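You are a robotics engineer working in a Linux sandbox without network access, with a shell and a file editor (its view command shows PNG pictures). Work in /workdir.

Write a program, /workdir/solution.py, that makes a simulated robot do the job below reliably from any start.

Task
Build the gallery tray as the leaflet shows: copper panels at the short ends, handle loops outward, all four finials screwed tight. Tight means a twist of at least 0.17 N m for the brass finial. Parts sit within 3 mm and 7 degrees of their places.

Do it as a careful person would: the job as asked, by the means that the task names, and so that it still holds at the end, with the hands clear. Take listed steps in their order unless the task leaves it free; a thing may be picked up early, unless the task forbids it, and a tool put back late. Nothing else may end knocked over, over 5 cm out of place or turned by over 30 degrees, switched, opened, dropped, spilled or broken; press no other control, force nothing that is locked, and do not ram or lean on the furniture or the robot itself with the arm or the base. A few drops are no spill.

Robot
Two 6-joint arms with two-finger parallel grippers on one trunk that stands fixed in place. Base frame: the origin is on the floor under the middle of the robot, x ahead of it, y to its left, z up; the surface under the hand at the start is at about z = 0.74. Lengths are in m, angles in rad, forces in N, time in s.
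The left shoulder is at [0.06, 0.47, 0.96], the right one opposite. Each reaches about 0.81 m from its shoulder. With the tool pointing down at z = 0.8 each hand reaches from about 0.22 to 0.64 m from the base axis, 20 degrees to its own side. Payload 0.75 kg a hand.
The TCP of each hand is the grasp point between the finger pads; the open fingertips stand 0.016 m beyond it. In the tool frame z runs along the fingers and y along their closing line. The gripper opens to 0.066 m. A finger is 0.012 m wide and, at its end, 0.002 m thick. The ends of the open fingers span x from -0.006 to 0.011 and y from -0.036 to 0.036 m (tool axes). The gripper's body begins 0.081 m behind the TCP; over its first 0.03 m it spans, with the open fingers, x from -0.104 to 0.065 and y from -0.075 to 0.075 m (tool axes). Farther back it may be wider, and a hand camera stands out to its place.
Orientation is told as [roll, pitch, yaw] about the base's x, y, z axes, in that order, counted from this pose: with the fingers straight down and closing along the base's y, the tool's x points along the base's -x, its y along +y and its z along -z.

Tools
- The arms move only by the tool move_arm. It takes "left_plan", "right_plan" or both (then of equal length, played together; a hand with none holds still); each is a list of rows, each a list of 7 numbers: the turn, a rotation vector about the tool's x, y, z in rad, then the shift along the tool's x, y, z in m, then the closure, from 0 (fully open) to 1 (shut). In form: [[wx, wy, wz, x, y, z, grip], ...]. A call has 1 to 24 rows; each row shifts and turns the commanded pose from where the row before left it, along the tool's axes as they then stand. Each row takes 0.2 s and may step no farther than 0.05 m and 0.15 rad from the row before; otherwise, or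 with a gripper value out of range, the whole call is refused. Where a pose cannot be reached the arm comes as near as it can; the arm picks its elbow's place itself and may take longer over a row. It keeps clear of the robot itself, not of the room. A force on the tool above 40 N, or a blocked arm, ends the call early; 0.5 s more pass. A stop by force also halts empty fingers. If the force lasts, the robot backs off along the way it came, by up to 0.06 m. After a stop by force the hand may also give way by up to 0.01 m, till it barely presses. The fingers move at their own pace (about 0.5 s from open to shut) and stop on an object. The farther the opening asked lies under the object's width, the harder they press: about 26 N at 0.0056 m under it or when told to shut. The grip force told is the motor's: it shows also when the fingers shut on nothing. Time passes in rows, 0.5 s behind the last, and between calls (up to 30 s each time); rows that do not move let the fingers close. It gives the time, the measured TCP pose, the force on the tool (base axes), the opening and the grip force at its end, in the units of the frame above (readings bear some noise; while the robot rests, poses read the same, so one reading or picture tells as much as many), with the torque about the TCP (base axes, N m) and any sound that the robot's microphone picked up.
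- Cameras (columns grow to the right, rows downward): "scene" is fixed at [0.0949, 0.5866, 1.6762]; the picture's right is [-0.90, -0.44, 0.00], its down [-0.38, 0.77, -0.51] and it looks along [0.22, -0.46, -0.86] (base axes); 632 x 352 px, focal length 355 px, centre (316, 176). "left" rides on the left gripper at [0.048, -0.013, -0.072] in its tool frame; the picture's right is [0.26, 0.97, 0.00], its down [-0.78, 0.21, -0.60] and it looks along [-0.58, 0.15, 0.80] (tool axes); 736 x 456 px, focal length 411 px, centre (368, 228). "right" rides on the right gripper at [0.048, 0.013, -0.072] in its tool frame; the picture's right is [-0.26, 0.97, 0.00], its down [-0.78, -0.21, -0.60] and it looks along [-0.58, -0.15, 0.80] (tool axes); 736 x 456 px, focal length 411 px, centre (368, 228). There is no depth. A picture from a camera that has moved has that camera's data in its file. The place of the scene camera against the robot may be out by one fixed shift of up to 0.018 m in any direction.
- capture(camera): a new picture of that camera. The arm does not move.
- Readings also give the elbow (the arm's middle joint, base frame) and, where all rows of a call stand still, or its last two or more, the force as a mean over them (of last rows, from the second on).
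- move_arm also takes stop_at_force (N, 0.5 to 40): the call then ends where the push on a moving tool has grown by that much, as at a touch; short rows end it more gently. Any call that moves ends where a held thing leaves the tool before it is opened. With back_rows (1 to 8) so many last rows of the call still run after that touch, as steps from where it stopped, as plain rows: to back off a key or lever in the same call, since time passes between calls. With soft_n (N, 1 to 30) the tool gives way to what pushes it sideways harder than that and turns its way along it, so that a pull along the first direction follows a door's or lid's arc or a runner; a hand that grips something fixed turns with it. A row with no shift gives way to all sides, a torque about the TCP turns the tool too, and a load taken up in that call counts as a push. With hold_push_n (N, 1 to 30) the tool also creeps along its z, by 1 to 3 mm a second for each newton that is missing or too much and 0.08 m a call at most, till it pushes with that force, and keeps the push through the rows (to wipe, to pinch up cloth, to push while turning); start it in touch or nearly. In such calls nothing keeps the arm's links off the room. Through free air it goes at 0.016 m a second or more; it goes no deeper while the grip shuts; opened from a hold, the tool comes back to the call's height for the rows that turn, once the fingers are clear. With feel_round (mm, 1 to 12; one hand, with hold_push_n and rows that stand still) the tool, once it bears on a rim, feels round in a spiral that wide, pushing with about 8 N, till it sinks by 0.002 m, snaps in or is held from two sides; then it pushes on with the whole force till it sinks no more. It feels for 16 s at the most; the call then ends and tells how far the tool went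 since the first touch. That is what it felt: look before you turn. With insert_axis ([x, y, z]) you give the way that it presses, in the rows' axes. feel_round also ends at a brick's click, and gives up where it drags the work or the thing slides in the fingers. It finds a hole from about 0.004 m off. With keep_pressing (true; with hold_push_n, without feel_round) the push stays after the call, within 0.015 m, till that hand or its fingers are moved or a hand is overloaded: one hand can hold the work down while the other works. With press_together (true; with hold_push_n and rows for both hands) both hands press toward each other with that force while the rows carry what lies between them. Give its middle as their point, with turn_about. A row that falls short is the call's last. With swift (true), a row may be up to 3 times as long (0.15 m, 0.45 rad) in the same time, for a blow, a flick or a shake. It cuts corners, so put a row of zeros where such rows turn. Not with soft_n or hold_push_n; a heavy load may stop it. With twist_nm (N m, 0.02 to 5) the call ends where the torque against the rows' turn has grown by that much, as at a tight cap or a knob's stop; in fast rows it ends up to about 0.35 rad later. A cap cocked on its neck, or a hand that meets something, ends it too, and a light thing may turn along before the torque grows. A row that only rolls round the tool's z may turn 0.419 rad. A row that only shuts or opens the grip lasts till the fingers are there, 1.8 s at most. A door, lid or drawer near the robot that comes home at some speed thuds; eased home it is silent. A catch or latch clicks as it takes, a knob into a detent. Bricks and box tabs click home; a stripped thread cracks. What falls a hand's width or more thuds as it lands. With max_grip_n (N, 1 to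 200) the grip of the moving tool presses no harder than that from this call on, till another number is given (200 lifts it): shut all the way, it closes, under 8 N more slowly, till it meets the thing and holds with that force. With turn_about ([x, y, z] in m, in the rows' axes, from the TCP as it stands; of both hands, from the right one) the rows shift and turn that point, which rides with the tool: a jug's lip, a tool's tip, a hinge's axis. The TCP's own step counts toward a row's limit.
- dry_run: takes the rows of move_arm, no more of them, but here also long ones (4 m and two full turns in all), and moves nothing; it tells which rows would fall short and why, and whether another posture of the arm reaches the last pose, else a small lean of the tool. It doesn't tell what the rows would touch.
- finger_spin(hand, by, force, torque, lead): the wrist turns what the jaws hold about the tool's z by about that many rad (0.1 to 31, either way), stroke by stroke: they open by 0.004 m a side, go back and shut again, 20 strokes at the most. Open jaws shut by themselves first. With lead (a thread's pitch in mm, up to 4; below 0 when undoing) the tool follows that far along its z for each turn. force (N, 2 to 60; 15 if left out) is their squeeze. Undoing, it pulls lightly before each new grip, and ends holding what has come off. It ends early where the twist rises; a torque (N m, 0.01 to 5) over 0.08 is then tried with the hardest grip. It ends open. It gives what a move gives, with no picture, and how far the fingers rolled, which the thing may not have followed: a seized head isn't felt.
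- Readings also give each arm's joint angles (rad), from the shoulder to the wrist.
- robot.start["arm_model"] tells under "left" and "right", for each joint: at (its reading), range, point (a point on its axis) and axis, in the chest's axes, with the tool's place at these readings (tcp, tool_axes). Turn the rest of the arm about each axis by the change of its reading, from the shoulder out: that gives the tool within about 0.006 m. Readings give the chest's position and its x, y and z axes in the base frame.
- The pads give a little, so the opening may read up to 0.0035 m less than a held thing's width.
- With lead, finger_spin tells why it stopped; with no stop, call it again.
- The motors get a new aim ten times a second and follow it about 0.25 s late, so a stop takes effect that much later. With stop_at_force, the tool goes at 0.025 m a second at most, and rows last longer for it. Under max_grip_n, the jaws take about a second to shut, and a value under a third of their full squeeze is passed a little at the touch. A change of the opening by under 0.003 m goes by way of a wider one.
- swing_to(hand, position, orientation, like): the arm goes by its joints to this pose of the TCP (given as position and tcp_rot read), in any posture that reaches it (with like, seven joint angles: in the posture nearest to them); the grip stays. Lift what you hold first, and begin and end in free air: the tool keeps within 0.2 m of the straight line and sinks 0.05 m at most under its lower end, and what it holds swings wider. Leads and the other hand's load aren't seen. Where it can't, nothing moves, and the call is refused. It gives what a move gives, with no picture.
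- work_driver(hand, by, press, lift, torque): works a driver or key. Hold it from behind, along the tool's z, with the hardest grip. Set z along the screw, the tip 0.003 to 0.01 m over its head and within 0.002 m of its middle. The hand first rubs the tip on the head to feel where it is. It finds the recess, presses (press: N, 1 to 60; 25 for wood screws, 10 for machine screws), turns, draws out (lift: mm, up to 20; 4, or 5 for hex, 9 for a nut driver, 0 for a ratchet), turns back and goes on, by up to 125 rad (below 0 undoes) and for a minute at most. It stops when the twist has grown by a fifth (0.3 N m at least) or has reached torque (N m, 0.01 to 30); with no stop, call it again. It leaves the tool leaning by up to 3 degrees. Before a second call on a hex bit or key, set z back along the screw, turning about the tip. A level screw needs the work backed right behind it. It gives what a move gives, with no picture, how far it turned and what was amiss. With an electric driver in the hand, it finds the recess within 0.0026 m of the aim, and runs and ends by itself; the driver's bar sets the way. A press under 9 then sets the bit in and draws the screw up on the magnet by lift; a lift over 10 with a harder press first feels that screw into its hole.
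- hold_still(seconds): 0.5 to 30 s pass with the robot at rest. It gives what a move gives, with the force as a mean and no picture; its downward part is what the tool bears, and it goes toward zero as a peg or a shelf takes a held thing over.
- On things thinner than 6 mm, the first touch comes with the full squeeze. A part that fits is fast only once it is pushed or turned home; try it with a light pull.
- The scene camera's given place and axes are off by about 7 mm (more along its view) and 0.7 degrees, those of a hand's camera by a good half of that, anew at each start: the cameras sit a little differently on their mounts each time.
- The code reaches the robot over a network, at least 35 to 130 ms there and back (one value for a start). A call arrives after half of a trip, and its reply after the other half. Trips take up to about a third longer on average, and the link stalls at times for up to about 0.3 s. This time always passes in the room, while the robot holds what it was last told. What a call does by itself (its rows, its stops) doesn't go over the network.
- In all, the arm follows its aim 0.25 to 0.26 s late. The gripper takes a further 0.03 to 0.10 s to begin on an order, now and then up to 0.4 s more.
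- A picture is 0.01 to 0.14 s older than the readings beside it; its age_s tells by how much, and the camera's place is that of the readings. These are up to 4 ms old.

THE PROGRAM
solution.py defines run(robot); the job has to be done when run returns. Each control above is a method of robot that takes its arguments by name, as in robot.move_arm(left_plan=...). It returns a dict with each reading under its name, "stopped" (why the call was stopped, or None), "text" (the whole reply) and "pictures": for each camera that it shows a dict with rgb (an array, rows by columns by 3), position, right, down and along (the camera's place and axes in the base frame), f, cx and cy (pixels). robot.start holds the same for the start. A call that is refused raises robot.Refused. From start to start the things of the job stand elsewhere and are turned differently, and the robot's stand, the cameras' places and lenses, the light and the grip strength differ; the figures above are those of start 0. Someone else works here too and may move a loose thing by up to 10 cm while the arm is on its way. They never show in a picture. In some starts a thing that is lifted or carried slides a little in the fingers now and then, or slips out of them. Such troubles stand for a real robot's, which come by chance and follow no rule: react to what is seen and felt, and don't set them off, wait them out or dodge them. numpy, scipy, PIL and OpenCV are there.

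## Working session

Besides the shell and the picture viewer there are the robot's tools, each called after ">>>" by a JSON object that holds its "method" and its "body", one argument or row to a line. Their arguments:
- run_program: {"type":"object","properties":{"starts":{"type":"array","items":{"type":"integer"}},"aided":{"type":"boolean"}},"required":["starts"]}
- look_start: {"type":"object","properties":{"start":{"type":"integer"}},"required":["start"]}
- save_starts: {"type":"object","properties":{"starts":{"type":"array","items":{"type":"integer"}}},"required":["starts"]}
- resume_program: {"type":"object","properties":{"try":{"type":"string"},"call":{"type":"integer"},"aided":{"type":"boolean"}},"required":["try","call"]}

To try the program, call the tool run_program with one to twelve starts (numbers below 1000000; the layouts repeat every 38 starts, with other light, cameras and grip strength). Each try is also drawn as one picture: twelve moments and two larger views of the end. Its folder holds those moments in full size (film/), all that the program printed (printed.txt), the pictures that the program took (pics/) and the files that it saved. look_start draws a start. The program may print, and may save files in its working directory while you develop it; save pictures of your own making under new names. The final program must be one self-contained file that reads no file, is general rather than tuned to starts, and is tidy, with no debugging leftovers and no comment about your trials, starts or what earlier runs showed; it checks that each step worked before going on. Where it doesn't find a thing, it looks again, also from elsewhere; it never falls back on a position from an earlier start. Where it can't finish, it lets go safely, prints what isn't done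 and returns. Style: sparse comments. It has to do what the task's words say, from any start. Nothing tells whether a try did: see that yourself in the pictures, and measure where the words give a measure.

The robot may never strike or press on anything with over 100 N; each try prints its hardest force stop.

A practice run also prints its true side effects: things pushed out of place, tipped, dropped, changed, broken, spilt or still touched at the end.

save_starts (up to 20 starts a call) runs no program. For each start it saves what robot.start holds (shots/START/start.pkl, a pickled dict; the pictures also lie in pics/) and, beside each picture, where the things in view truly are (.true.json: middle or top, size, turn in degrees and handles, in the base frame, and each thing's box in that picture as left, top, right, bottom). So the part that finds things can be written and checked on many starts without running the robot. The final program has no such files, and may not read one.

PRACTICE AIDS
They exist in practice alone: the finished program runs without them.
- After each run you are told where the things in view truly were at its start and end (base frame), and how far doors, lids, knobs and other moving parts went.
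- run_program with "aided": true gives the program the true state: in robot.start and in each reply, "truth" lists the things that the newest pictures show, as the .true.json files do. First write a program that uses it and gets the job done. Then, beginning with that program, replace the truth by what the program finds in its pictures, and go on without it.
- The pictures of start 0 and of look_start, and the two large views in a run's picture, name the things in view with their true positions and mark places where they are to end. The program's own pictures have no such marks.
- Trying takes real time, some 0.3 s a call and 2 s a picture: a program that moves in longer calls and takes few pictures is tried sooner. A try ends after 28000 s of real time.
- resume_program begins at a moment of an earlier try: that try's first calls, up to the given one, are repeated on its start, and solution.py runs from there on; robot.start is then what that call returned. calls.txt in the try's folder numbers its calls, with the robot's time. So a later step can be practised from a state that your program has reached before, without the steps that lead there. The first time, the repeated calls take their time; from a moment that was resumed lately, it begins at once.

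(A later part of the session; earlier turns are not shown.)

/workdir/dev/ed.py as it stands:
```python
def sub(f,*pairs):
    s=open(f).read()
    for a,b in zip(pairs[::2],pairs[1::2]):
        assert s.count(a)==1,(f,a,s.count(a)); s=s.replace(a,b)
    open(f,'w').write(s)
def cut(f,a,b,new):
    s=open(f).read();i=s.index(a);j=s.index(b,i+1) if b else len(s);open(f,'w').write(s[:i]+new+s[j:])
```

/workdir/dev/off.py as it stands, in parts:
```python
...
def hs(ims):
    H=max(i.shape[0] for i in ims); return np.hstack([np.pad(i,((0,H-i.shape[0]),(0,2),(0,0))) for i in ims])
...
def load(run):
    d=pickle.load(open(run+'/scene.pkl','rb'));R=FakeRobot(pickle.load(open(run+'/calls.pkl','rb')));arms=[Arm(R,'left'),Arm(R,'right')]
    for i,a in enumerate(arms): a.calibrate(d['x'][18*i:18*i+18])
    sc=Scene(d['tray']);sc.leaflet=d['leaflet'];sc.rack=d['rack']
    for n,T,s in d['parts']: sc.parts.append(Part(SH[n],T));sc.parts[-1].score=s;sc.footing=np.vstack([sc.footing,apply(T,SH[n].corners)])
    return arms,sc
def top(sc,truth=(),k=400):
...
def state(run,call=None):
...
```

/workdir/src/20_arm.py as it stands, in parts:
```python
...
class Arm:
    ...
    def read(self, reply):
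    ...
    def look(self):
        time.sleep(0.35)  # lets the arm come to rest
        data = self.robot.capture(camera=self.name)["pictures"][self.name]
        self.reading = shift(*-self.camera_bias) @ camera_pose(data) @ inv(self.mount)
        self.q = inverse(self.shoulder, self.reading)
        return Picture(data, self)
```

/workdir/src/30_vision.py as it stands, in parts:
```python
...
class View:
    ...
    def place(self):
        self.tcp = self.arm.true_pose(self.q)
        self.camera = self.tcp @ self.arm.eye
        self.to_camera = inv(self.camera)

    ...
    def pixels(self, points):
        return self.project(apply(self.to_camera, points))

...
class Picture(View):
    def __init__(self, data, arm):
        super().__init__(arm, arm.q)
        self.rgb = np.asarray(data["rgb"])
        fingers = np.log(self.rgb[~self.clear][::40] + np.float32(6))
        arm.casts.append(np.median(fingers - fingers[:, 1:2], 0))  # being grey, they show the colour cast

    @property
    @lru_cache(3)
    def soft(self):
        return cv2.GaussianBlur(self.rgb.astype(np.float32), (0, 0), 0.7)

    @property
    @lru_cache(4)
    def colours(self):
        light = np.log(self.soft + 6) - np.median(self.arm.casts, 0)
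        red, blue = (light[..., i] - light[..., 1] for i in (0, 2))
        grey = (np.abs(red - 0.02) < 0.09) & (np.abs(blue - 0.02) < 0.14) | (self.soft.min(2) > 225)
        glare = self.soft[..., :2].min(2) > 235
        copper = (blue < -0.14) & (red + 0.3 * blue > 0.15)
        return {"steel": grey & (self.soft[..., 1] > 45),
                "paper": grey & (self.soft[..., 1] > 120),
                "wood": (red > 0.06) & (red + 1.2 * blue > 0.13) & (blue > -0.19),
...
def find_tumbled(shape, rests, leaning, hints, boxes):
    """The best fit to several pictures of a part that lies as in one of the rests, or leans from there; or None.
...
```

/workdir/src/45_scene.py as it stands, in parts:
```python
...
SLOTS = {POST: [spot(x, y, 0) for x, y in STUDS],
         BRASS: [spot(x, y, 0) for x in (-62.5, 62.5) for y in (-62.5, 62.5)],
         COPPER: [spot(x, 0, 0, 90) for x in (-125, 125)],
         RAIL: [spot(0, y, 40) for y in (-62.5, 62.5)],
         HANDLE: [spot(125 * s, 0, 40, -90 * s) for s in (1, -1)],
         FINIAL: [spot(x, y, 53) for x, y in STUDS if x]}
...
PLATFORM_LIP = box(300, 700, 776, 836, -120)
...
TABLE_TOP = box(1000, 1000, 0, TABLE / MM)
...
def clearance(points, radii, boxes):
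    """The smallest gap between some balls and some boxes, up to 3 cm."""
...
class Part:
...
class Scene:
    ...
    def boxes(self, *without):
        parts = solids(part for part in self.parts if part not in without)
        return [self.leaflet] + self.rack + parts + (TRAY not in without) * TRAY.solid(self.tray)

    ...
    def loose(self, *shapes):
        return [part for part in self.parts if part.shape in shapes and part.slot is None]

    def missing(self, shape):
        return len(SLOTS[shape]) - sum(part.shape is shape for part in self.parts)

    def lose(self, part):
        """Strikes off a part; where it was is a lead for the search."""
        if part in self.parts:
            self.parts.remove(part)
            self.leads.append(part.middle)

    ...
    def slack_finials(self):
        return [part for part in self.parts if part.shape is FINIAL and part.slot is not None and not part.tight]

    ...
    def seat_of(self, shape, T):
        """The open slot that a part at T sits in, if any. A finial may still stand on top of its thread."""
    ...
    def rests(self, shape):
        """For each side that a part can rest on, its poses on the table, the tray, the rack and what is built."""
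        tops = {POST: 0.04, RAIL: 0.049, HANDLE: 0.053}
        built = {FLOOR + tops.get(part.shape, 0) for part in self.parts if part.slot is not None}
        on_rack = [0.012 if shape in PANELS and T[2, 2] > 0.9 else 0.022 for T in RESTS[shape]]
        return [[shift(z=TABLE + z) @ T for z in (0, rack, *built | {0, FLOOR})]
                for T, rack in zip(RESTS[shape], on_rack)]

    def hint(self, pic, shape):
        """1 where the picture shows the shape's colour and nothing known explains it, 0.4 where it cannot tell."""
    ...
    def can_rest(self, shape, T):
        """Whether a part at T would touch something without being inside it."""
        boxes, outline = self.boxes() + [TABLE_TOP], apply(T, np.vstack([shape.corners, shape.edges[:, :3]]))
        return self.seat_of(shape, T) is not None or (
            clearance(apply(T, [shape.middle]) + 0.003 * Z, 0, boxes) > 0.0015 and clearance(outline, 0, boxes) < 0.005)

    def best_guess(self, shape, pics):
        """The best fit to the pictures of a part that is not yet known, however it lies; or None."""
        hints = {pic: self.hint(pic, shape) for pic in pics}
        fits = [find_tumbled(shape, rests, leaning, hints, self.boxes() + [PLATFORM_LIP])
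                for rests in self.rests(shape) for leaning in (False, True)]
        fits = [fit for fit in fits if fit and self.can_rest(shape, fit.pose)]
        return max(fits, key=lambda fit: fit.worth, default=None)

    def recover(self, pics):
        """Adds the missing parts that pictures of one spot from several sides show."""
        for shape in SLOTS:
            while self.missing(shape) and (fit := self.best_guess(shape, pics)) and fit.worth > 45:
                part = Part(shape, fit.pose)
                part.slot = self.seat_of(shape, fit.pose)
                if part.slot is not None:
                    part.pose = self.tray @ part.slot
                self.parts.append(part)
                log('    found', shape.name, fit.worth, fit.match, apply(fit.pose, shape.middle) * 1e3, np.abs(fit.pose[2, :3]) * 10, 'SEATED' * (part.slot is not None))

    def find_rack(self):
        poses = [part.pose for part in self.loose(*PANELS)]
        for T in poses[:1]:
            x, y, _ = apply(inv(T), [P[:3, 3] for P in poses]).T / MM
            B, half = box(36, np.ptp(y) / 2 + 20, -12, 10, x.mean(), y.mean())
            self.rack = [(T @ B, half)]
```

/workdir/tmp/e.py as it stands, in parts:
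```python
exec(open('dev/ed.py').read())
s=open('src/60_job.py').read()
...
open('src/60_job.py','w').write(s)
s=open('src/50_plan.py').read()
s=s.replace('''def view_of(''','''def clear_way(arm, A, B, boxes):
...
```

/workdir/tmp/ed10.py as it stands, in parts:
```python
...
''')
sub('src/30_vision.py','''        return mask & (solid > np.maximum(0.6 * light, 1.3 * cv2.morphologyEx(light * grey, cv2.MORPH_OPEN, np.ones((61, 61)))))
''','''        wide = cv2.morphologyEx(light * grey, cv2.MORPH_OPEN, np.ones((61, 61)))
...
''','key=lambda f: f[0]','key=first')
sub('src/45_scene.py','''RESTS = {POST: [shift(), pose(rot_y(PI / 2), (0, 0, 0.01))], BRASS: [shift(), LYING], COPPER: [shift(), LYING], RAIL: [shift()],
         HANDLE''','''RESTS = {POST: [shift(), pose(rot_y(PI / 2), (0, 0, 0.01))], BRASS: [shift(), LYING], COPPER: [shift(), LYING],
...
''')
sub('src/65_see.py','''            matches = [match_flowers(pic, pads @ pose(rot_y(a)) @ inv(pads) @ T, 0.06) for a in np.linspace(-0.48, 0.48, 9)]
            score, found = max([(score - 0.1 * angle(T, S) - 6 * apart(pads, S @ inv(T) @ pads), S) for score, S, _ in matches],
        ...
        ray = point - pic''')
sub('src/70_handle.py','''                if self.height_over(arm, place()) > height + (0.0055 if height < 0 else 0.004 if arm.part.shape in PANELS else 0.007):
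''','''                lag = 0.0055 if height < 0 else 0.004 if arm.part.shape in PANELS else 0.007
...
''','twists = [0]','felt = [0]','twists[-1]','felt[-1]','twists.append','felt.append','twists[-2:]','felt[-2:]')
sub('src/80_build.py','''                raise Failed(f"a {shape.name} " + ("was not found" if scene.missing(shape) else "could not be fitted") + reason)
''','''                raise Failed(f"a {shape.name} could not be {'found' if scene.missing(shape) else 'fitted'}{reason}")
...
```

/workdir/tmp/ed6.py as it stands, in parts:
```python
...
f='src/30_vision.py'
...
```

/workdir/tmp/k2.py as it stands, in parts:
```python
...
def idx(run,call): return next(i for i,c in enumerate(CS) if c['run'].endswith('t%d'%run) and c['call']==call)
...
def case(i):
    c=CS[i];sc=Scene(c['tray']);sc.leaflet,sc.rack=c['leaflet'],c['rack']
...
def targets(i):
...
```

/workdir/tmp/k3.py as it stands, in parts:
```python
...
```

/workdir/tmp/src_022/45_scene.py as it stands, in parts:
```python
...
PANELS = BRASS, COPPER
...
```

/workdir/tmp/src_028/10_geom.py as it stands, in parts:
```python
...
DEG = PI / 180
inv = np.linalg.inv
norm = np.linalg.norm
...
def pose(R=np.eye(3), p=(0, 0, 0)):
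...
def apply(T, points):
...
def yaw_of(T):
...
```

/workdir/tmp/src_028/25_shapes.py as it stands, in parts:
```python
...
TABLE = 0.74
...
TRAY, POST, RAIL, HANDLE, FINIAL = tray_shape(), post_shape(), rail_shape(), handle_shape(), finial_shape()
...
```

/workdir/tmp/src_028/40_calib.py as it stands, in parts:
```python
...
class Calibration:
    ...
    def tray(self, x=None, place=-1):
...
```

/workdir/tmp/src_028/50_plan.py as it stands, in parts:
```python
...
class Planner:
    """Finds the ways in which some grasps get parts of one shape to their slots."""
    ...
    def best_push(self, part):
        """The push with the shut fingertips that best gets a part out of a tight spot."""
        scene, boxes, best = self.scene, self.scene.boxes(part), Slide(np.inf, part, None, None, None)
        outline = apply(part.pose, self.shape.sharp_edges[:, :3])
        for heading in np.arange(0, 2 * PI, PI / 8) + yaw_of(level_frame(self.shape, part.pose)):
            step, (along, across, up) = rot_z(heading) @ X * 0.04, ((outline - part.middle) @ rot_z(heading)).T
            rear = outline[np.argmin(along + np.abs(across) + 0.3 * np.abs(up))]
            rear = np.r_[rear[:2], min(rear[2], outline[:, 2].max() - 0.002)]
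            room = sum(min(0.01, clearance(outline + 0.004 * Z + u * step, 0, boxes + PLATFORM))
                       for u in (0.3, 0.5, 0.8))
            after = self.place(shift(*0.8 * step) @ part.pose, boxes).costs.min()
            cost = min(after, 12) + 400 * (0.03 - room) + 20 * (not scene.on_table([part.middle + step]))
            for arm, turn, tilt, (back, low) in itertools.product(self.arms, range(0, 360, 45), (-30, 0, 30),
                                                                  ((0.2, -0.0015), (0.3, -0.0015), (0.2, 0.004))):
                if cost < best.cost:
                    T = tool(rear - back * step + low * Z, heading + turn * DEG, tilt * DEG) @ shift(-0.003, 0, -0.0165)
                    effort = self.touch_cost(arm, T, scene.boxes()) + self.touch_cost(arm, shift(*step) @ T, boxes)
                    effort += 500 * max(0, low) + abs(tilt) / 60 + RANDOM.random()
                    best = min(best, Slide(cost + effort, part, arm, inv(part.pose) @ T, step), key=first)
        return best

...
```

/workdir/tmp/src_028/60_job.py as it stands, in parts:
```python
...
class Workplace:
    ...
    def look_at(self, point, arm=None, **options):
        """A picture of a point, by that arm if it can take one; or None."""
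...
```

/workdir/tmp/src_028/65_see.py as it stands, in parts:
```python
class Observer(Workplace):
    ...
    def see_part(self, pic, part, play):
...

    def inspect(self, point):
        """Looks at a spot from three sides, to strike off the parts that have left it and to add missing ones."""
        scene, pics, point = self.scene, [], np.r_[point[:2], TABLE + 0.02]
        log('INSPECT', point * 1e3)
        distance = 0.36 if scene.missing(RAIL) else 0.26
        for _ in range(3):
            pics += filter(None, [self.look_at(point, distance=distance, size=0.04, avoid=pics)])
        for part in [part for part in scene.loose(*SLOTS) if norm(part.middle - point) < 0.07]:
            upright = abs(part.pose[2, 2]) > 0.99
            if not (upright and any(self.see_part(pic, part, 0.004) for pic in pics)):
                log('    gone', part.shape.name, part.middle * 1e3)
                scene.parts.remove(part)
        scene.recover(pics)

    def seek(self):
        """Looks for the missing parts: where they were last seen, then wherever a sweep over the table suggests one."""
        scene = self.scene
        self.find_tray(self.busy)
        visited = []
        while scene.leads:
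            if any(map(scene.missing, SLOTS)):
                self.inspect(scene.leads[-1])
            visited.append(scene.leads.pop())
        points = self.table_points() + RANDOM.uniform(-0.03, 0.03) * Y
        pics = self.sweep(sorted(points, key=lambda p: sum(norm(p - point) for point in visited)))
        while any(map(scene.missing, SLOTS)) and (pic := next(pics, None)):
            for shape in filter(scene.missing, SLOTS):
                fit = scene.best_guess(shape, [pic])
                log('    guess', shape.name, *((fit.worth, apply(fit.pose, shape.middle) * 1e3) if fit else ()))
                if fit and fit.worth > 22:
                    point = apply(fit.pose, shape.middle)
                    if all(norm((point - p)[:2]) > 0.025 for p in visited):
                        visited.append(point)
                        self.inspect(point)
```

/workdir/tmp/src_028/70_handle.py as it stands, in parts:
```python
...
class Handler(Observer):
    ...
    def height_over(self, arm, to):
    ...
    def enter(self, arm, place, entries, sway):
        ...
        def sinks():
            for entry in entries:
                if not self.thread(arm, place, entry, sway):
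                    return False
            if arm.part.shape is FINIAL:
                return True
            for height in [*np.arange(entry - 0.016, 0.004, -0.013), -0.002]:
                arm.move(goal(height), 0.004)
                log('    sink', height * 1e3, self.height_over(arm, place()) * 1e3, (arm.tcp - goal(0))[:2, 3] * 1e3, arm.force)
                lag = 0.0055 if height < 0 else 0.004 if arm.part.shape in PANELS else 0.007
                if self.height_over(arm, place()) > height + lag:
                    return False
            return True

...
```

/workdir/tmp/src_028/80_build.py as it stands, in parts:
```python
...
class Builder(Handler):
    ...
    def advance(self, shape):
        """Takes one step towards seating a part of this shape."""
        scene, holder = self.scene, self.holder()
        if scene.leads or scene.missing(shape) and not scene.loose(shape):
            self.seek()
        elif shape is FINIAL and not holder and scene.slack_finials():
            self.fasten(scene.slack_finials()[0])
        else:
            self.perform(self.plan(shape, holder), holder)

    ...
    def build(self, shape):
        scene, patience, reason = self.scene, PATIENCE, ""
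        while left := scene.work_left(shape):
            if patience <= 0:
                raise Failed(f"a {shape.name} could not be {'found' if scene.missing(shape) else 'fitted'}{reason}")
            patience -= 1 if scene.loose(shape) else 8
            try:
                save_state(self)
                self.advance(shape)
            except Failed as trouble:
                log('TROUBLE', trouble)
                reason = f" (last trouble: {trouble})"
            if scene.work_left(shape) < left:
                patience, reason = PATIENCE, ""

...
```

```bash
cd /workdir && export OMP_NUM_THREADS=1 && cat tmp/tr.sh; cat tmp/lg.sh; for r in 1150 1154 1167; do echo == $r; grep -E "DEVDROP|TROUBLE|found|NOMOVE|END|SLIDE|CRASH" runs/028_start$r/log.txt | tail -22 | cut -c1-170; done
```

```text
for r in /workdir/runs/$1_*; do echo "== ${r##*start} $(grep -E 'TROUBLE|DEVDROP|END|CRASH|NOMOVE' $r/log.txt | grep -v 'dev drop' | sed -E 's/ +/ /g; s/^\[([0-9]+) [^]]*\]/\1/; s/DEVDROP ([a-z]{4})[^[]*\[.*/D:\1/; s/TROUBLE //; s/stopped in row.*held thing left.*/SLIP/; s/; the commanded.*//' | cut -c1-90 | tr '\n' ';' | cut -c1-900)"; done
#!/bin/bash
# lg.sh RUN from to
awk -v a=$2 -v b=$3 '{n=substr($1,2)+0; if ($1 ~ /^\[/ && n>=a && n<=b) print}' /workdir/runs/$1/log.txt | grep -v -E "${4:-ease}" | sed -E 's/ +/ /g; s/\[ /[/g; s/ \]/]/g; s/([0-9])\.([] ])/\1\2/g' | cut -c1-${W:-200}
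== 1150
[247 395s p75] DEVDROP post [ 463.  -191.   879.2]
[247 395s p75] TROUBLE dev drop
[259 418s p79]     found post 135 0.646 [ 455.1 -166.3  770. ] [ 0.  0. 10.] 
[317 508s p89] DEVDROP post [466.9 -64.4 882.8]
[317 508s p89] TROUBLE dev drop
[328 524s p93]     found post 145 0.668 [404.1 -29.8 770. ] [ 0.  0. 10.] 
[371 591s p101] DEVDROP brass panel [474.1 128.8 886.5]
[371 591s p101] TROUBLE dev drop
[383 612s p105]     found brass panel 341 0.737 [483.3 170.  741.4] [ 0. 10.  0.] 
[464 737s p119] TROUBLE the brass panel does not go in
[523 825s p130] TROUBLE the brass panel does not go in
[586 917s p141] TROUBLE the brass panel does not go in
[650 1012s p152] TROUBLE the brass panel does not go in
[662 1042s p155] TROUBLE a brass panel is not where it should be
[673 1069s p159]     found brass panel 315 0.722 [349.1 124.3 746.8] [0.6 9.9 1.5] 
[713 1129s p168] DEVDROP brass panel [444.2  75.9 882.9]
[713 1129s p168] TROUBLE dev drop
[725 1151s p172]     found brass panel 247 0.615 [483.4 169.9 741.5] [ 0. 10.  0.] 
[725 1151s p172]     found brass panel 218 0.647 [494.5 122.  748.5] [0.3 9.9 1.1] 
[746 1196s p178]     found brass panel 128 0.459 [482.2 168.6 741.4] [ 0. 10.  0.] 
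[831 1384s p214] END {'brass panel': 3, 'copper panel': 2, 'rail': 2, 'handle': 2, 'finial': 4} 0 (278, 190)
== 1154
[685 1083s p174]     found rail 210 0.715 [585.9 118.2 744.5] [ 0.  0. 10.] 
[704 1107s p178] DEVDROP rail [426.1 -14.6 842.3]
[704 1107s p178] TROUBLE dev drop
[717 1129s p182]     found rail 168 0.644 [432.  -36.9 794.6] [ 0.   0.1 10. ] SEATED
[795 1246s p192] DEVDROP handle [ 374.4 -234.3  866.3]
[795 1246s p192] TROUBLE dev drop
[807 1270s p196]     found handle 135 0.58 [ 352.6 -259.   751. ] [ 0.  0. 10.] 
[820 1291s p198] DEVDROP handle [ 423.4 -160.   865.9]
[820 1291s p198] TROUBLE dev drop
[983 1586s p261]     found handle 116 0.682 [ 429.4 -217.   751.1] [ 0.  0. 10.] 
[999 1613s p264] DEVDROP finial [414.6 -57.  845.8]
[999 1613s p264] TROUBLE dev drop
[1012 1636s p268]     found finial 105 0.643 [414.7 -55.8 764. ] [ 0.  0. 10.] 
[1012 1636s p268] MOVE handle 6.88 right [ 429.4 -217.   751.1] SLIDE [-0.9  4.9 -8.7] [-80.   -6.6  27.9] [-23.  -32.7   0. ]
[1033 1682s p273]     found handle 138 0.64 [ 424.6 -219.6  752.5] [ 0.1  0.3 10. ] 
[1033 1682s p273] MOVE handle 5.45 right [ 424.6 -219.6  752.5] SLIDE [-0.8  4.9 -8.7] [-79.8  -9.1  24.3] [-23.5 -32.4   0. ]
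[1053 1718s p278]     found handle 183 0.687 [ 396.8 -228.6  751.1] [ 0.  0. 10.] 
[1053 1718s p278] MOVE handle 3.23 right [ 396.8 -228.6  751.1] SLIDE [-3.5  3.6 -8.7] [-90.6 -12.6  22.4] [-28.7 -27.9   0. ]
[1073 1756s p283]     found handle 164 0.596 [ 373.9 -237.1  751. ] [ 0.  0. 10.] 
[1073 1756s p283] MOVE handle 1.87 right [ 373.9 -237.1  751. ] SLIDE [-2.8  4.2 -8.7] [-87.7  -9.8  22.3] [-33.3 -22.2   0. ]
[1095 1803s p288]     found handle 177 0.596 [ 344.5 -240.8  751.1] [ 0.  0. 10.] 
[1098 1811s p288] END {'handle': 1, 'finial': 4} 0 (285, 150)
== 1167
[592 927s p157] MOVE rail 9.25 right [233.4 -11.  744.6] SLIDE [  0.   0. -10.] [ -3.  -19.   27.5] [39.9 -2.8  0. ]
[608 957s p160] TROUBLE a rail is not where it should be
[619 984s p164]     found rail 167 0.692 [232.4 -11.8 744.5] [ 0.  0. 10.] 
[665 1042s p169] MOVE rail 4.91 left [232.4 -11.8 744.5] SLIDE [-3.  -3.  -9.1] [-0.6  0.5 20.5] [30. 80.  0.]
[692 1086s p173] DEVDROP rail [455.7  89.9 862.6]
[692 1086s p173] TROUBLE dev drop
[704 1106s p177]     found rail 182 0.672 [419.8  62.3 776. ] [1.7 0.2 9.9] 
[785 1232s p192] DEVDROP handle [383.5  57.8 827.1]
[785 1232s p192] TROUBLE dev drop
[798 1255s p196]     found handle 145 0.556 [400.9  59.5 761.1] [ 0.  0. 10.] 
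[836 1309s p203] DEVDROP finial [322.4 -42.3 865.6]
[836 1309s p203] TROUBLE dev drop
[848 1330s p207]     found finial 73.2 0.719 [360.2 -90.7 750.6] [9.2 3.8 0.2] 
[949 1490s p222] DEVDROP finial [ 467.5 -146.5  863.1]
[949 1490s p222] TROUBLE dev drop
[961 1513s p226]     found finial 105 0.633 [ 492.8 -144.6  754. ] [ 0.  0. 10.] 
[1151 1817s p255] NOMOVE finial [360.2 -90.7 750.6]
[1151 1817s p255] TROUBLE a finial or its place is out of reach
[1162 1844s p259]     found finial 70.2 0.705 [360.2 -90.9 750.5] [9.7 2.6 0.2] 
[1162 1844s p259] NOMOVE finial [360.2 -90.9 750.5]
[1162 1844s p259] TROUBLE a finial or its place is out of reach
[1450 2316s p388] END {'finial': 1} 3 (274, 204)
```

```bash
cd /workdir && python3 - <<'E'
import pickle,collections
R=pickle.load(open('tmp/kA.pkl','rb'))
G=collections.defaultdict(list)
for r in R:
    if (not r[4] or r[6]>14) and r[5]>15: G[r[1],r[3]].append('%d:%d%s'%(r[0],r[5],str(r[7]).replace(' ','')))
for k in sorted(G): print(*k,*G[k][:40],len(G[k]))
print(collections.Counter((r[1],r[3]) for r in R if not r[4]))
E
```

```text
1028 brass panel 16:65[508,257,756] 1
1032 copper panel 23:83[339,-169,747] 24:22[602,-148,776] 2
1039 brass panel 30:44[572,400,754] 31:69[484,-68,756] 32:53[542,374,770] 34:60[473,-68,769] 35:30[484,-61,751] 36:98[550,373,767] 39:24[354,-57,751] 7
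1041 finial 48:31[252,108,751] 50:16[264,-42,752] 2
1121 brass panel 139:44[406,166,759] 140:44[382,87,789] 145:16[456,104,751] 3
1140 brass panel 167:59[539,132,746] 168:61[503,82,790] 174:83[711,305,761] 3
1143 handle 184:103[375,-125,801] 186:25[375,-125,800] 187:28[382,-182,762] 192:84[375,-125,801] 193:26[358,-128,775] 194:26[344,-191,756] 195:35[380,-89,801] 198:53[375,-126,800] 199:22[368,-153,774] 202:25[360,-154,768] 207:24[345,-172,764] 211:22[391,-72,773] 212:31[379,-38,761] 213:17[361,-99,789] 215:19[412,169,750] 217:24[374,-127,800] 219:33[331,-176,763] 222:32[375,-126,801] 225:83[380,-89,801] 226:28[380,-89,801] 229:30[352,-187,758] 232:56[375,-126,801] 233:26[354,-129,775] 235:31[376,-185,762] 236:28[381,-82,772] 237:81[375,-126,800] 238:28[390,-74,810] 241:32[326,-157,772] 28
1145 finial 291:39[453,-141,817] 1
1145 handle 255:124[423,118,801] 256:36[422,117,800] 257:34[427,82,801] 258:46[422,118,800] 259:30[427,132,810] 260:150[423,118,801] 261:21[436,60,769] 262:45[424,118,801] 263:22[441,38,758] 264:25[440,99,789] 265:32[423,117,800] 266:39[430,137,810] 267:109[423,119,801] 268:25[422,118,801] 269:121[423,118,801] 270:29[401,177,757] 271:44[426,81,801] 272:44[424,119,800] 273:26[435,82,777] 274:21[431,88,782] 275:21[417,53,762] 276:126[424,118,801] 277:91[423,118,800] 278:57[423,118,800] 279:31[430,172,767] 280:29[431,76,774] 281:18[423,84,776] 282:144[423,118,801] 283:59[423,118,801] 284:141[423,118,801] 285:30[395,136,773] 286:43[423,118,800] 288:27[435,81,776] 33
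1145 rail 253:65[421,-21,813] 1
1149 post 292:27[292,203,758] 294:25[294,203,760] 299:18[420,144,757] 308:16[339,94,766] 320:20[436,55,772] 5
1154 handle 338:21[424,-221,762] 339:29[484,-37,750] 340:29[481,-13,751] 3
1160 finial 371:48[413,-162,749] 372:29[413,-162,749] 373:43[412,-162,749] 3
1167 finial 399:64[360,-90,750] 1
Counter({('1143', 'handle'): 36, ('1145', 'handle'): 34, ('1149', 'post'): 29, ('1121', 'brass panel'): 4, ('1140', 'brass panel'): 4, ('1154', 'handle'): 4, ('1160', 'finial'): 3, ('1032', 'copper panel'): 2, ('1041', 'finial'): 2, ('1145', 'post'): 2, ('1157', 'finial'): 2, ('1039', 'brass panel'): 1, ('1143', 'finial'): 1, ('1145', 'brass panel'): 1, ('1145', 'finial'): 1, ('1167', 'finial'): 1})
```

```bash
cd /workdir && export OMP_NUM_THREADS=1 && python3 - <<'E'
exec(open('dev/ed.py').read())
cut('src/45_scene.py',"    def recover(self, pics):","    def find_rack(self):",'''    def recover(self, shape, T):
        """Adds a part that has turned up at T."""
        part = Part(shape, T)
        part.slot = self.seat_of(shape, T)
        if part.slot is not None:
            part.pose = self.tray @ part.slot
        self.parts.append(part)

''')
cut('src/65_see.py',"    def inspect(self, point):","    def seek(self):",'''    def look_round(self, point, distance):
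        """Pictures of a spot from three sides."""
        pics = []
        for _ in range(3):
            pics += filter(None, [self.look_at(point, distance=distance, size=0.04, avoid=pics)])
        return pics

    def make_out(self, shape, pics):
        """The pose of a missing part that the pictures show, or None. A doubtful one gets a closer look."""
        fit = self.scene.best_guess(shape, pics)
        if fit and 15 < fit.worth <= 45:
            log('    doubtful', shape.name, fit.worth, apply(fit.pose, shape.middle) * 1e3)
            closer = self.look_round(apply(fit.pose, shape.middle), 0.19 + shape.half[0])
            fit = self.scene.best_guess(shape, pics + closer)
        log('    found' if fit and fit.worth > 45 else '    no', shape.name, *((fit.worth, fit.match, apply(fit.pose, shape.middle) * 1e3, np.abs(fit.pose[2, :3]) * 10) if fit else ()))
        return fit.pose if fit and fit.worth > 45 else None

    def inspect(self, point):
        """Strikes off the parts that have left a spot, and adds the missing ones that are there."""
        scene, point = self.scene, np.r_[point[:2], TABLE + 0.02]
        log('INSPECT', point * 1e3)
        pics = self.look_round(point, 0.36 if scene.missing(RAIL) else 0.26)
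        for part in [part for part in scene.loose(*SLOTS) if norm(part.middle - point) < 0.07]:
            upright = abs(part.pose[2, 2]) > 0.99
            if not (upright and any(self.see_part(pic, part, 0.004) for pic in pics)):
                log('    gone', part.shape.name, part.middle * 1e3)
                scene.parts.remove(part)
        for shape in SLOTS:
            while scene.missing(shape) and (T := self.make_out(shape, pics)) is not None:
                scene.recover(shape, T)

''')
sub('src/30_vision.py','''    @lru_cache(3)
    def soft''','''    @lru_cache(6)
    def soft''','''    @lru_cache(4)
    def colours''','''    @lru_cache(6)
    def colours''','''    @lru_cache(3)
    def thin_edges''','''    @lru_cache(6)
    def thin_edges''','''    @lru_cache(4)
    def field''','''    @lru_cache(6)
    def field''')
sub('src/80_build.py','''        if scene.leads or scene.missing(shape) and not scene.loose(shape):
            self.seek()
        elif shape is FINIAL and not holder and scene.slack_finials():''','''        if not holder and (scene.leads or scene.short_of(shape)):
            self.seek()
        elif not holder and shape is FINIAL and scene.slack_finials():''',
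'''            patience -= 1 if scene.loose(shape) else 8
''','''            patience -= 8 if scene.short_of(shape) and not scene.leads else 1
''')
sub('src/45_scene.py','''    def lose(self, part):''','''    def short_of(self, shape):
        return self.missing(shape) and not self.loose(shape)

    def lose(self, part):''')
sub('src/70_handle.py','''                lag = 0.0055 if height < 0 else 0.004 if arm.part.shape in PANELS else 0.007
                if self.height_over(arm, place()) > height + lag:''','''                if self.height_over(arm, place()) > (home if height < 0 else height + lag):''',
'''            if arm.part.shape is FINIAL:
                return True
            for height''','''            if arm.part.shape is FINIAL:
                return True
            lag, home = 0.004 if arm.part.shape in PANELS else 0.007, max(0.0035, entry / 5)
            for height''')
E
grep -n "sink" runs/028_start1150/log.txt | sed -n 18,34p | cut -c1-120; grep -h "sink" runs/027_start2*/log.txt | awk '{print $5}' | sort -n | uniq -c
```

```text
187:[352 565s p97]     sink -2 0.911 [-0.2 -0.4] [1.2 0.2 2.4]
224:[403 646s p110]     sink 24 23.8 [-0.5 -0.3] [ 1.  -0.9  1. ]
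225:[404 647s p110]     sink 11 10.9 [-0.2 -0.4] [ 1.6 -0.5  0.5]
226:[405 649s p110]     sink -2 4.84 [ 0.2 -0.6] [-3.4  4.4  8.2]
233:[412 660s p111]     sink 24 23.1 [-0.7  0.9] [-0.2 -1.2  0. ]
234:[413 661s p111]     sink 11 12.1 [0.2 0.1] [-0.2 -0.6  0.6]
235:[414 663s p111]     sink -2 5.05 [ 0.5 -0.8] [-11.2  10.2  10.3]
248:[427 683s p113]     sink 24 25.1 [-0.5  0.4] [-0.3  0.2  0.7]
249:[428 684s p113]     sink 11 19.4 [-0.1  0.6] [-5.8  6.3  7.6]
258:[438 699s p115]     sink 24 25.6 [-0.6 -1.7] [ 1.8 -2.3 -0.2]
259:[439 700s p115]     sink 11 13.7 [-0.2 -0.6] [-5.2  4.1  4.1]
260:[440 701s p115]     sink -2 4.53 [ 0.7 -1. ] [-8.1  9.4 10.1]
267:[447 713s p116]     sink 24 31.7 [ 0.2 -4.6] [ 0.7 -2.4  4.5]
274:[454 723s p117]     sink 24 30.2 [-0.6 -0. ] [0.8 1.6 6.5]
293:[473 751s p121]     sink 24 31.6 [-0.3 -2.3] [-1.9  3.1  9. ]
300:[480 761s p122]     sink 24 34.1 [-1.2 -3.9] [-6.9  8.7 18.3]
369:[551 867s p135]     sink 24 35.3 [ 1.5 -2.7] [-0.3 -0.7  9.1]
    142 -2
     49 9
     66 11
     49 22
     67 24
```

```bash
cd /workdir && export OMP_NUM_THREADS=1 && python3 - <<'E'
exec(open('dev/ed.py').read())
sub('src/70_handle.py','''            lag, home = 0.004 if arm.part.shape in PANELS else 0.007, max(0.0035, entry / 5)
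''','''            lag = 0.004 if arm.part.shape in PANELS else 0.007
            home = 0.0035 if arm.part.shape in (RAIL, HANDLE) else 0.008
''')
sub('src/50_plan.py',"range(0, 360, 45), (-30, 0, 30),","range(0, 360, 45), range(-50, 51, 25),")
E
cat > tmp/p5.py <<'E'
exec(open('dev/off.py').read())
import time
b=state('028_start1167',1151);sc=b.scene
for p in sc.loose(FINIAL):
    t=time.time();m=Planner(sc,b.arms,FINIAL,True).best_push(p);print(p.middle*1e3,apply(inv(sc.tray),p.middle)*1e3,m.cost,m.arm and m.arm.name,m.step,m.arm and (p.pose@m.touch)[:3,2:].T,time.time()-t)
print(sc.tray[:3,3],yaw_of(sc.tray)/DEG)
cv2.imwrite('tmp/a.png',top(sc,k=800)[150:520,350:850])
E
python3 tmp/p5.py; ls runs/028_start1167 | head -5; ls runs/028_start1167/film | tail -3
```

```text
[0.39 0.07 0.75] 84.66800248742025
calls.pkl
calls.txt
film
film.png
log.txt
09_1596s.png
10_1965s.png
11_2317s.png
```

View /workdir/tmp/a.png

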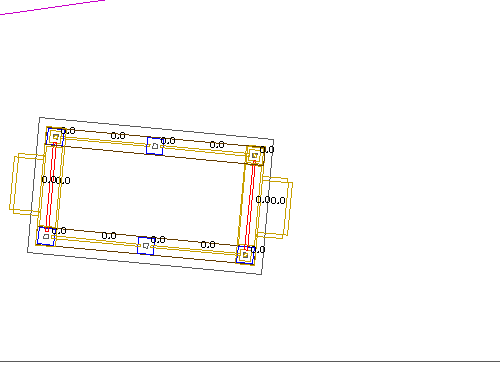

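```bash
cd /workdir && export OMP_NUM_THREADS=1 && cat > tmp/p5.py <<'E'
exec(open('tmp/k2.py').read())
import time
s0,pics=case(idx(1167,1151));f=s0.best_guess(FINIAL,pics)
b=state('028_start1167',1151);sc=b.scene;sc.recover(FINIAL,f.pose)
for p in sc.loose(FINIAL):
    t=time.time();m=Planner(sc,b.arms,FINIAL,True).best_push(p);print(p.middle*1e3,apply(inv(sc.tray),p.middle)*1e3,m.cost,m.arm and m.arm.name,m.step,m.arm and (p.pose@m.touch)[:3,2:].T,time.time()-t)
print(sc.tray[:3,3],yaw_of(sc.tray)/DEG)
cv2.imwrite('tmp/a.png',hs([top(sc,k=800)[200:480,350:750]]+[cv2.getRectSubPix(np.ascontiguousarray(q.rgb[:,:,::-1]),(280,280),tuple(q.pixels(p.middle).tolist())) for q in pics[:2]]))
E
python3 tmp/p5.py
```

```text
Traceback (most recent call last):
  File "/workdir/tmp/p5.py", line 3, in <module>
    s0,pics=case(idx(1167,1151));f=s0.best_guess(FINIAL,pics)
                 ~~~^^^^^^^^^^^
  File "<string>", line 4, in idx
StopIteration
```

View /workdir/tmp/a.png

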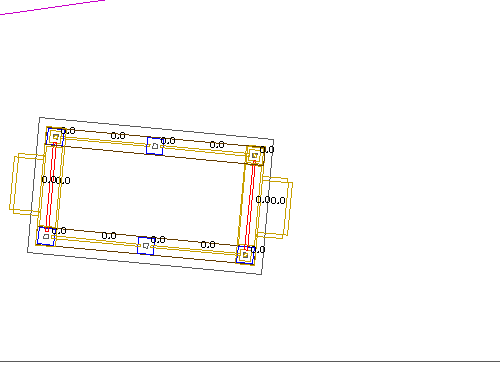

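```bash
cd /workdir && export OMP_NUM_THREADS=1 && sed -i "s/case(idx(1167,1151))/case(next(i for i,c in enumerate(CS) if c['run'].endswith('1167') and c['call']>1150))/" tmp/p5.py && python3 tmp/p5.py
```

```text
[360.3  -90.87 750.47] [-166.97   11.69    0.43] 18.105851534556294 right [-0.04 -0.    0.  ] [[-0.05  0.76 -0.64]
 [ 0.39 -0.1   0.76]] 1.1192049980163574
[0.39 0.07 0.75] 84.66800248742025
```

View /workdir/tmp/a.png

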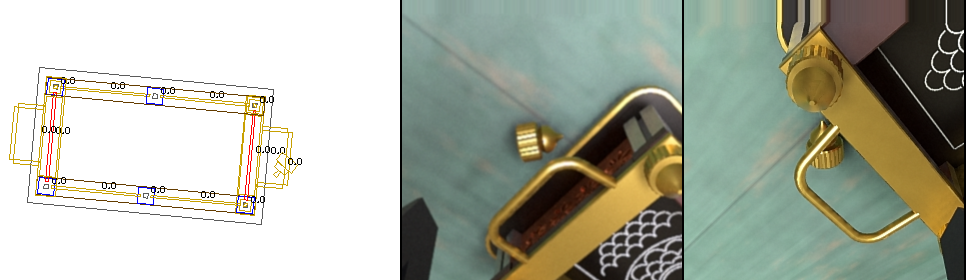

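```bash
cd /workdir && export OMP_NUM_THREADS=1 && python3 tmp/k3.py "[(1154,824),(1140,803),(1145,539)]"; tmp/lg.sh 028_start1154 820 983 "ease|guess|tray" | cut -c1-120 | head -20; cat src/25_shapes.py | sed -n 60,178p
```

```text
(1154, 824) handle worth -2 count 48 match 0.30 surplus -4 seen 0.41 [410.99 -80.78 800.9 ] [0.69 0.17 0.71]
(1140, 803) brass panel worth 26 count 302 match 0.63 surplus 142 seen 1.00 [523.44 131.34 741.47] [-0.  1.  0.]
(1145, 539) rail worth 18 count 233 match 0.39 surplus 33 seen 0.88 [610.11  28.67 744.41] [-0.  0.  1.]
[820 1291s p198] DEVDROP handle [423.4 -160 865.9]
[820 1291s p198] TROUBLE dev drop
[824 1297s p199] INSPECT [393.9 -213.9 760]
[836 1325s p204] INSPECT [439.6 -34.8 760]
[854 1358s p212] INSPECT [410.7 -13.8 760]
[905 1451s p233] INSPECT [457.9 6.3 760]
[917 1480s p237] INSPECT [349 294.9 760]
[932 1509s p244] MOVE handle 0.233 right [331 -408.7 750.7] [427.1 -159.8 790.2] t-10 x0 w24/36 
[935 1513s p245] part 101 0.795 0.881 [0 0 1.2 -0.4 0.2 0.1]
[940 1518s p246] part 73 0.629 0.802 [-0 0 -1.5 0.2 -0.1 0.4]
[942 1521s p246] at grasp [-0.2 -3.2 3.3 1.3 -0.3 1.1] [1.2 0.3 1]
[943 1522s p246] gap 23.7 [-0.2 1.2 -1.4 -1.4 0.3 -1.2]
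[946 1526s p247] load 57 66 0.611 [-11 -25 -11.4 0.3 -0.3 1.6] 4
[949 1529s p248] load 55 57 0.509 [-1.9 1.4 -2 0.3 0.1 0.2] 4.05
[951 1534s p248] thread 16 -7.99 [0.9 -0.1] [0.6 0.8 -0.9]
[952 1539s p248] thread 9 -7.19 [0.4 -0.9] [0.5 0.8 -0.4]
[953 1539s p248] sink -2 0.495 [0.5 -0.9] [0.4 0.2 -0.6]
[953 1539s p248] seated 0.495 [0.5 -0.9] [0.4 0.2 -0.6]
[957 1543s p249] part 97 0.703 0.837 [-0 0 -0.3 -0.7 1.1 -0.3]
[975 1567s p258] INSPECT [431.2 -216.1 760]
    upright = [segment((a, s * b, low + 1), (a, s * b, high - 1), (X, s * Y), step) for s in (1, -1)]
    return np.vstack([both_ways_up(low + high, top), around(2, *upright)])


def box(a, b, low, high, x=0, y=0):
    """A box is a pose and its half sizes."""
    return shift(x * MM, y * MM, (low + high) / 2 * MM), np.array([a, b, (high - low) / 2]) * MM


def grid(xs, ys, zs):
    return np.array(list(itertools.product(xs, ys, zs))) * MM


class Shape:
    """Edges to fit, points that show its colour, boxes that it fills, and the poses in which it looks the same."""

    def __init__(self, name, colour, edges, marks, boxes, turns=2, height=None):
        self.name, self.colour, self.edges, self.marks, self.boxes = name, colour, edges, marks, boxes
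        self.sharp_edges = edges[edges[:, 12] == 0]
        self.alike = [flat(0, 0, 0, 2 * PI * k / turns) for k in range(turns)]
        if height:
            self.alike += [S @ upside_down(height) for S in self.alike]
        self.corners = np.vstack([apply(T, CUBE * half) for T, half in boxes])
        self.middle = (self.corners.max(0) + self.corners.min(0)) / 2
        self.half = self.corners.max(0) - self.middle

    def solid(self, T):
        return [(T @ B, half) for B, half in self.boxes]

    def heights(self, T):
        z = apply(T, self.corners)[:, 2]
        return z.min(), z.max()

    def coloured(self, poses):
        """Which marks show the colour. Steel does so only on top; its sides mirror the table."""
        up = poses[..., 2, :3] @ np.trunc((self.marks - self.middle) / self.half * 1.01).T
        return (up > up.max(-1, keepdims=True) - 0.01) | (self.colour != "steel")

    def marks_at(self, T):
        return self.marks[self.coloured(T)]


def post_shape():
    end = [segment((4.4, -3.5, 40), (4.4, 3.5, 40), step=1.5), segment((5.4, -2, 40), (5.4, 2, 40), step=2)]
    sides = [segment((10, 10, 2), (10, 10, 38), (X, Y), 4)]
    for s in (1, -1):
        end += [segment((9.4, s * 3, 40), (9.4, s * 9, 40), (Z, X), 1.5),
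                segment((6, s * 2.7, 40), (9, s * 2.7, 40), step=1.5)]
        sides.append(segment((10, s * 2.1, 2), (10, s * 2.1, 38), (X, X), 5))
    edges = around(4, both_ways_up(40, *end), *sides)
    side = grid((-10, 10), (-6, 6), (4, 15, 25, 36))
    marks = np.vstack([grid((-7, -4.8, 4.8, 7), (-6.5, 6.5), (0, 40)), side, side[:, [1, 0, 2]]])
    return Shape("post", "steel", edges, marks, [box(10, 10, 0, 40)], 4, 40)


def panel_shape(metal):
    marks = np.vstack([grid(range(-52, 53, 13), [0], [36]), grid((-52, 52), [0], (4, 14, 25))])
    return Shape(metal + " panel", metal, slab(56, 1.5, 0, 39), marks, [box(56, 1.5, 0, 39)], 2, 39)


def rail_shape():
    holes = [ring((x, 0, z), r, step=2) for x in (-125, 0, 125) for r, z in ((4.5, 9), (3.5, 8))]
    return Shape("rail", "wood", np.vstack([slab(137, 11, 0, 8.4, 6), both_ways_up(9, *holes)]),
                 grid(np.linspace(-133, 133, 12), (-7, 7), [9]), [box(137, 11, 0, 9)], 2, 9)


def handle_shape():
    loop = [rod((s * 35, 15, 12.3), (s * 34.5, 30, 15.5), 2.9) for s in (1, -1)]
    loop.append(rod((-18, 46.8, 19.3), (18, 46.8, 19.3), 2.9))
    holes = [ring((x, 0, 13), 3.6, step=1.2) for x in (-62.5, 62.5)]
    marks = np.vstack([grid(np.linspace(-70, 70, 6), (-8, 8), [13]), grid((-35, 35), (19, 24, 29), [14.5]),
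                       grid(np.linspace(-18, 18, 6), [46.8], [19.3])])
    boxes = [box(74.5, 12, 9, 13), box(50, 10, 0, 9), box(33, 2.5, 17, 22, y=47)]
    boxes += [box(2.5, 16, 11, 20, x, 28) for x in (-35, 35)]
    return Shape("handle", "brass", np.vstack([slab(74.4, 11.8, 9.2, 13, 4), *loop, *holes]), marks, boxes, 1)


def finial_shape():
    knurl = around(16, segment((11.6, 0, 1), (11.6, 0, 11), (0.16 * X, 0.16 * X)))  # short normals: seen side on only
    onion = [segment((0, 0, z - 1), (0, 0, z + 1), (0.17 * n, -0.17 * n), 1, radius=s * r)
             for z, r in ((17, 8.8), (19, 7.6), (21, 5.8), (23, 3.6), (25, 1.9)) for n in (X, Y) for s in (1, -1)]
    edges = np.vstack([ring((0, 0, 0), 11.4, (90, 180), step=1.5), ring((0, 0, 11.3), 11.8, (0, 90), step=1.5),
                       ring((0, 0, 16.8), 7.6, step=1.5, radius=1.5), ring((0, 0, 28), 0.9, step=0.7),
                       rod((0, 0, 1), (0, 0, 11), 11.9), knurl, *onion])
    marks = np.vstack([ring((0, 0, z), r, step=8)[:, :3] for z, r in ((2, 9.5), (11, 9.5), (24, 0.5))])
    return Shape("finial", "brass", edges, marks, [box(10, 10, 0, 12), box(7, 7, 12, 20), box(2, 2, 20, 28)], 12)


def tray_shape():
    line = {"line": 1, "step": 3}
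    frame = around(2, segment((-108, 47, 0), (108, 47, 0), **line), segment((108, -47, 0), (108, 47, 0), **line))
    scales = [ring((53 + 8 * k, (j - (5 - k) / 2) * 13, 0), 6.4, start=-1.15, sweep=2.3, line=1, step=4)
              for k in range(6) for j in range(6 - k)]
    rim = around(2, segment((-127, 82.1, -0.2), (127, 82.1, -0.2)), segment((144.7, -64, -0.2), (144.7, 64, -0.2)),
                 *[ring((s * 126.7, 64.1, -0.2), 18, start=(1 - s) * PI / 4, sweep=PI / 2) for s in (1, -1)])
    studs, boxes = [], [box(147, 84.5, -10, 0)]
    for x, y in STUDS:
        top = 65 if x else 47.5
        stud = np.vstack([around(4, segment((3.2, 3.2, 1), (3.2, 3.2, 37), (X, Y))),
                          rod((0, 0, 40), (0, 0, top - 2), 2.7)])
        studs.append(moved(shift(x * MM, y * MM), stud))
        boxes.append(box(2.8, 2.8, 0, top, x, y))
    inlay = np.vstack([frame, around(2, *scales)] + [ring((0, 0, 0), r, **line) for r in (47, 20, 16.9)])
    shape = Shape("tray", None, np.vstack([inlay, rim, *studs]), None, boxes)
    shape.inlay, shape.border = inlay, np.vstack([frame, rim[::2]])
    return shape


STUDS = [(x, y) for x in (-125, 0, 125) for y in (-62.5, 62.5)]
TRAY, POST, RAIL, HANDLE, FINIAL = tray_shape(), post_shape(), rail_shape(), handle_shape(), finial_shape()
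PANELS = BRASS, COPPER = panel_shape("brass"), panel_shape("copper")

# Two convex pieces of a finger; y counts outward from its pad.
FINGER = [np.array(piece) * MM for piece in (
    [(8.5, 0, 16.5), (8.5, 2, 16.5), (-2, 0, 16.5), (-2, 2, 16.5), (15, 3, -27), (15, 20, -27), (-32, 5, -42),
     (-32, 24, -42), (5, 4, -55), (5, 26, -55), (-25, 4, -58)],
    [(x, y, z) for x, z, inner, outer in ((15, -27, 3, 20), (20.5, -35, 4.5, 24), (23.5, -43, 5, 27),
                                          (23, -51, 5.5, 27), (19, -57, 5.5, 27), (8, -75, 6, 27), (-10, -75, 6, 27))
     for y in (inner, outer)])]
```

View /workdir/tmp/a.png

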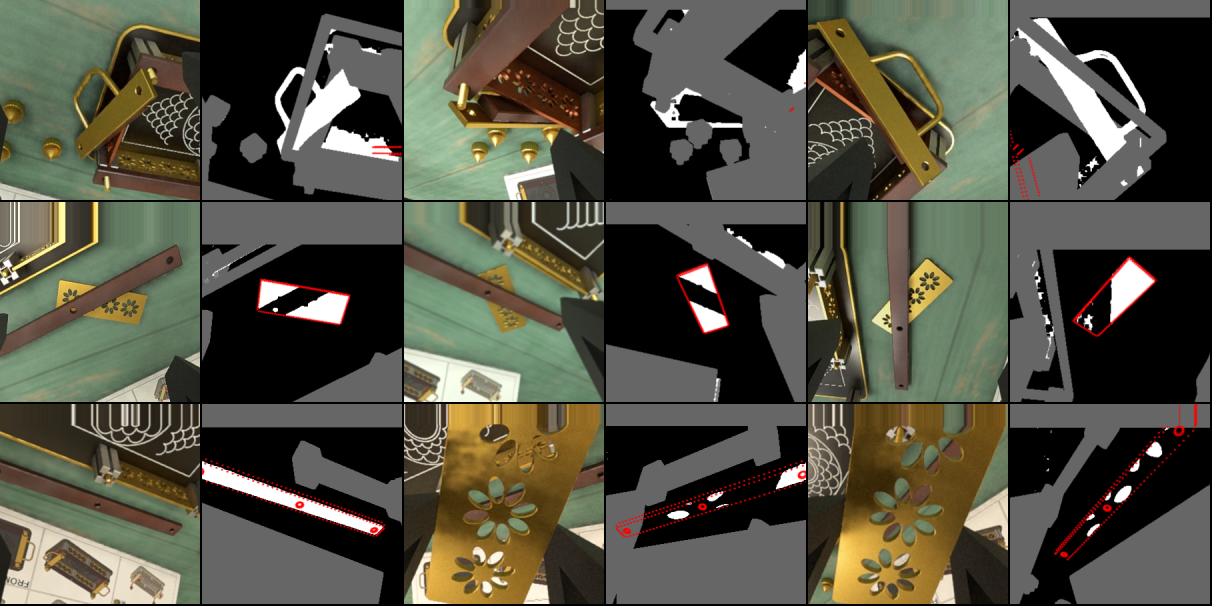

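```bash
cd /workdir && export OMP_NUM_THREADS=1 && cat > tmp/p6.py <<'E'
exec(open('tmp/k2.py').read())
sc,pics=case(idx(1154,824));print(targets(idx(1154,824)))
sh=HANDLE;hints={p:sc.hint(p,sh) for p in pics}
for k in range(6):
    f=find_tumbled(sh,sc.rests(sh)[0],True,hints,sc.boxes()+[PLATFORM_LIP])
    T=f.pose;boxes, outline = sc.boxes() + [TABLE_TOP], apply(T, np.vstack([sh.corners, sh.edges[:, :3]]))
    print(round(f.worth),f.count,round(f.match,2),apply(f.pose,sh.middle)*1e3,f.pose[2,:3],sc.can_rest(sh,f.pose),clearance(apply(T, [sh.middle]) + 0.003 * Z, 0, boxes),clearance(outline, 0, boxes))
E
python3 tmp/p6.py
```

```text
[('handle', array([ 0.42, -0.19,  0.77]))]
4 67 0.37 [391.78 -99.82 822.61] [0.58 0.37 0.73] False 0.03 0.016487490787787513
44 240 0.45 [ 425.73 -186.02  771.77] [ 0.34 -0.79  0.51] True 0.024117240269657888 0.0
-3 109 0.32 [ 427.33 -168.68  784.05] [-0.57 -0.76  0.32] True 0.007268016961878803 0.0
-3 49 0.3 [413.57 -90.   799.14] [0.69 0.16 0.7 ] True 0.03 0.0
14 188 0.39 [ 428.4  -158.94  791.92] [-0.25  0.76  0.6 ] True 0.005738185848455094 0.0
-4 63 0.29 [398.19 -97.34 816.76] [0.7  0.06 0.71] False 0.03 0.01128731594683301
```

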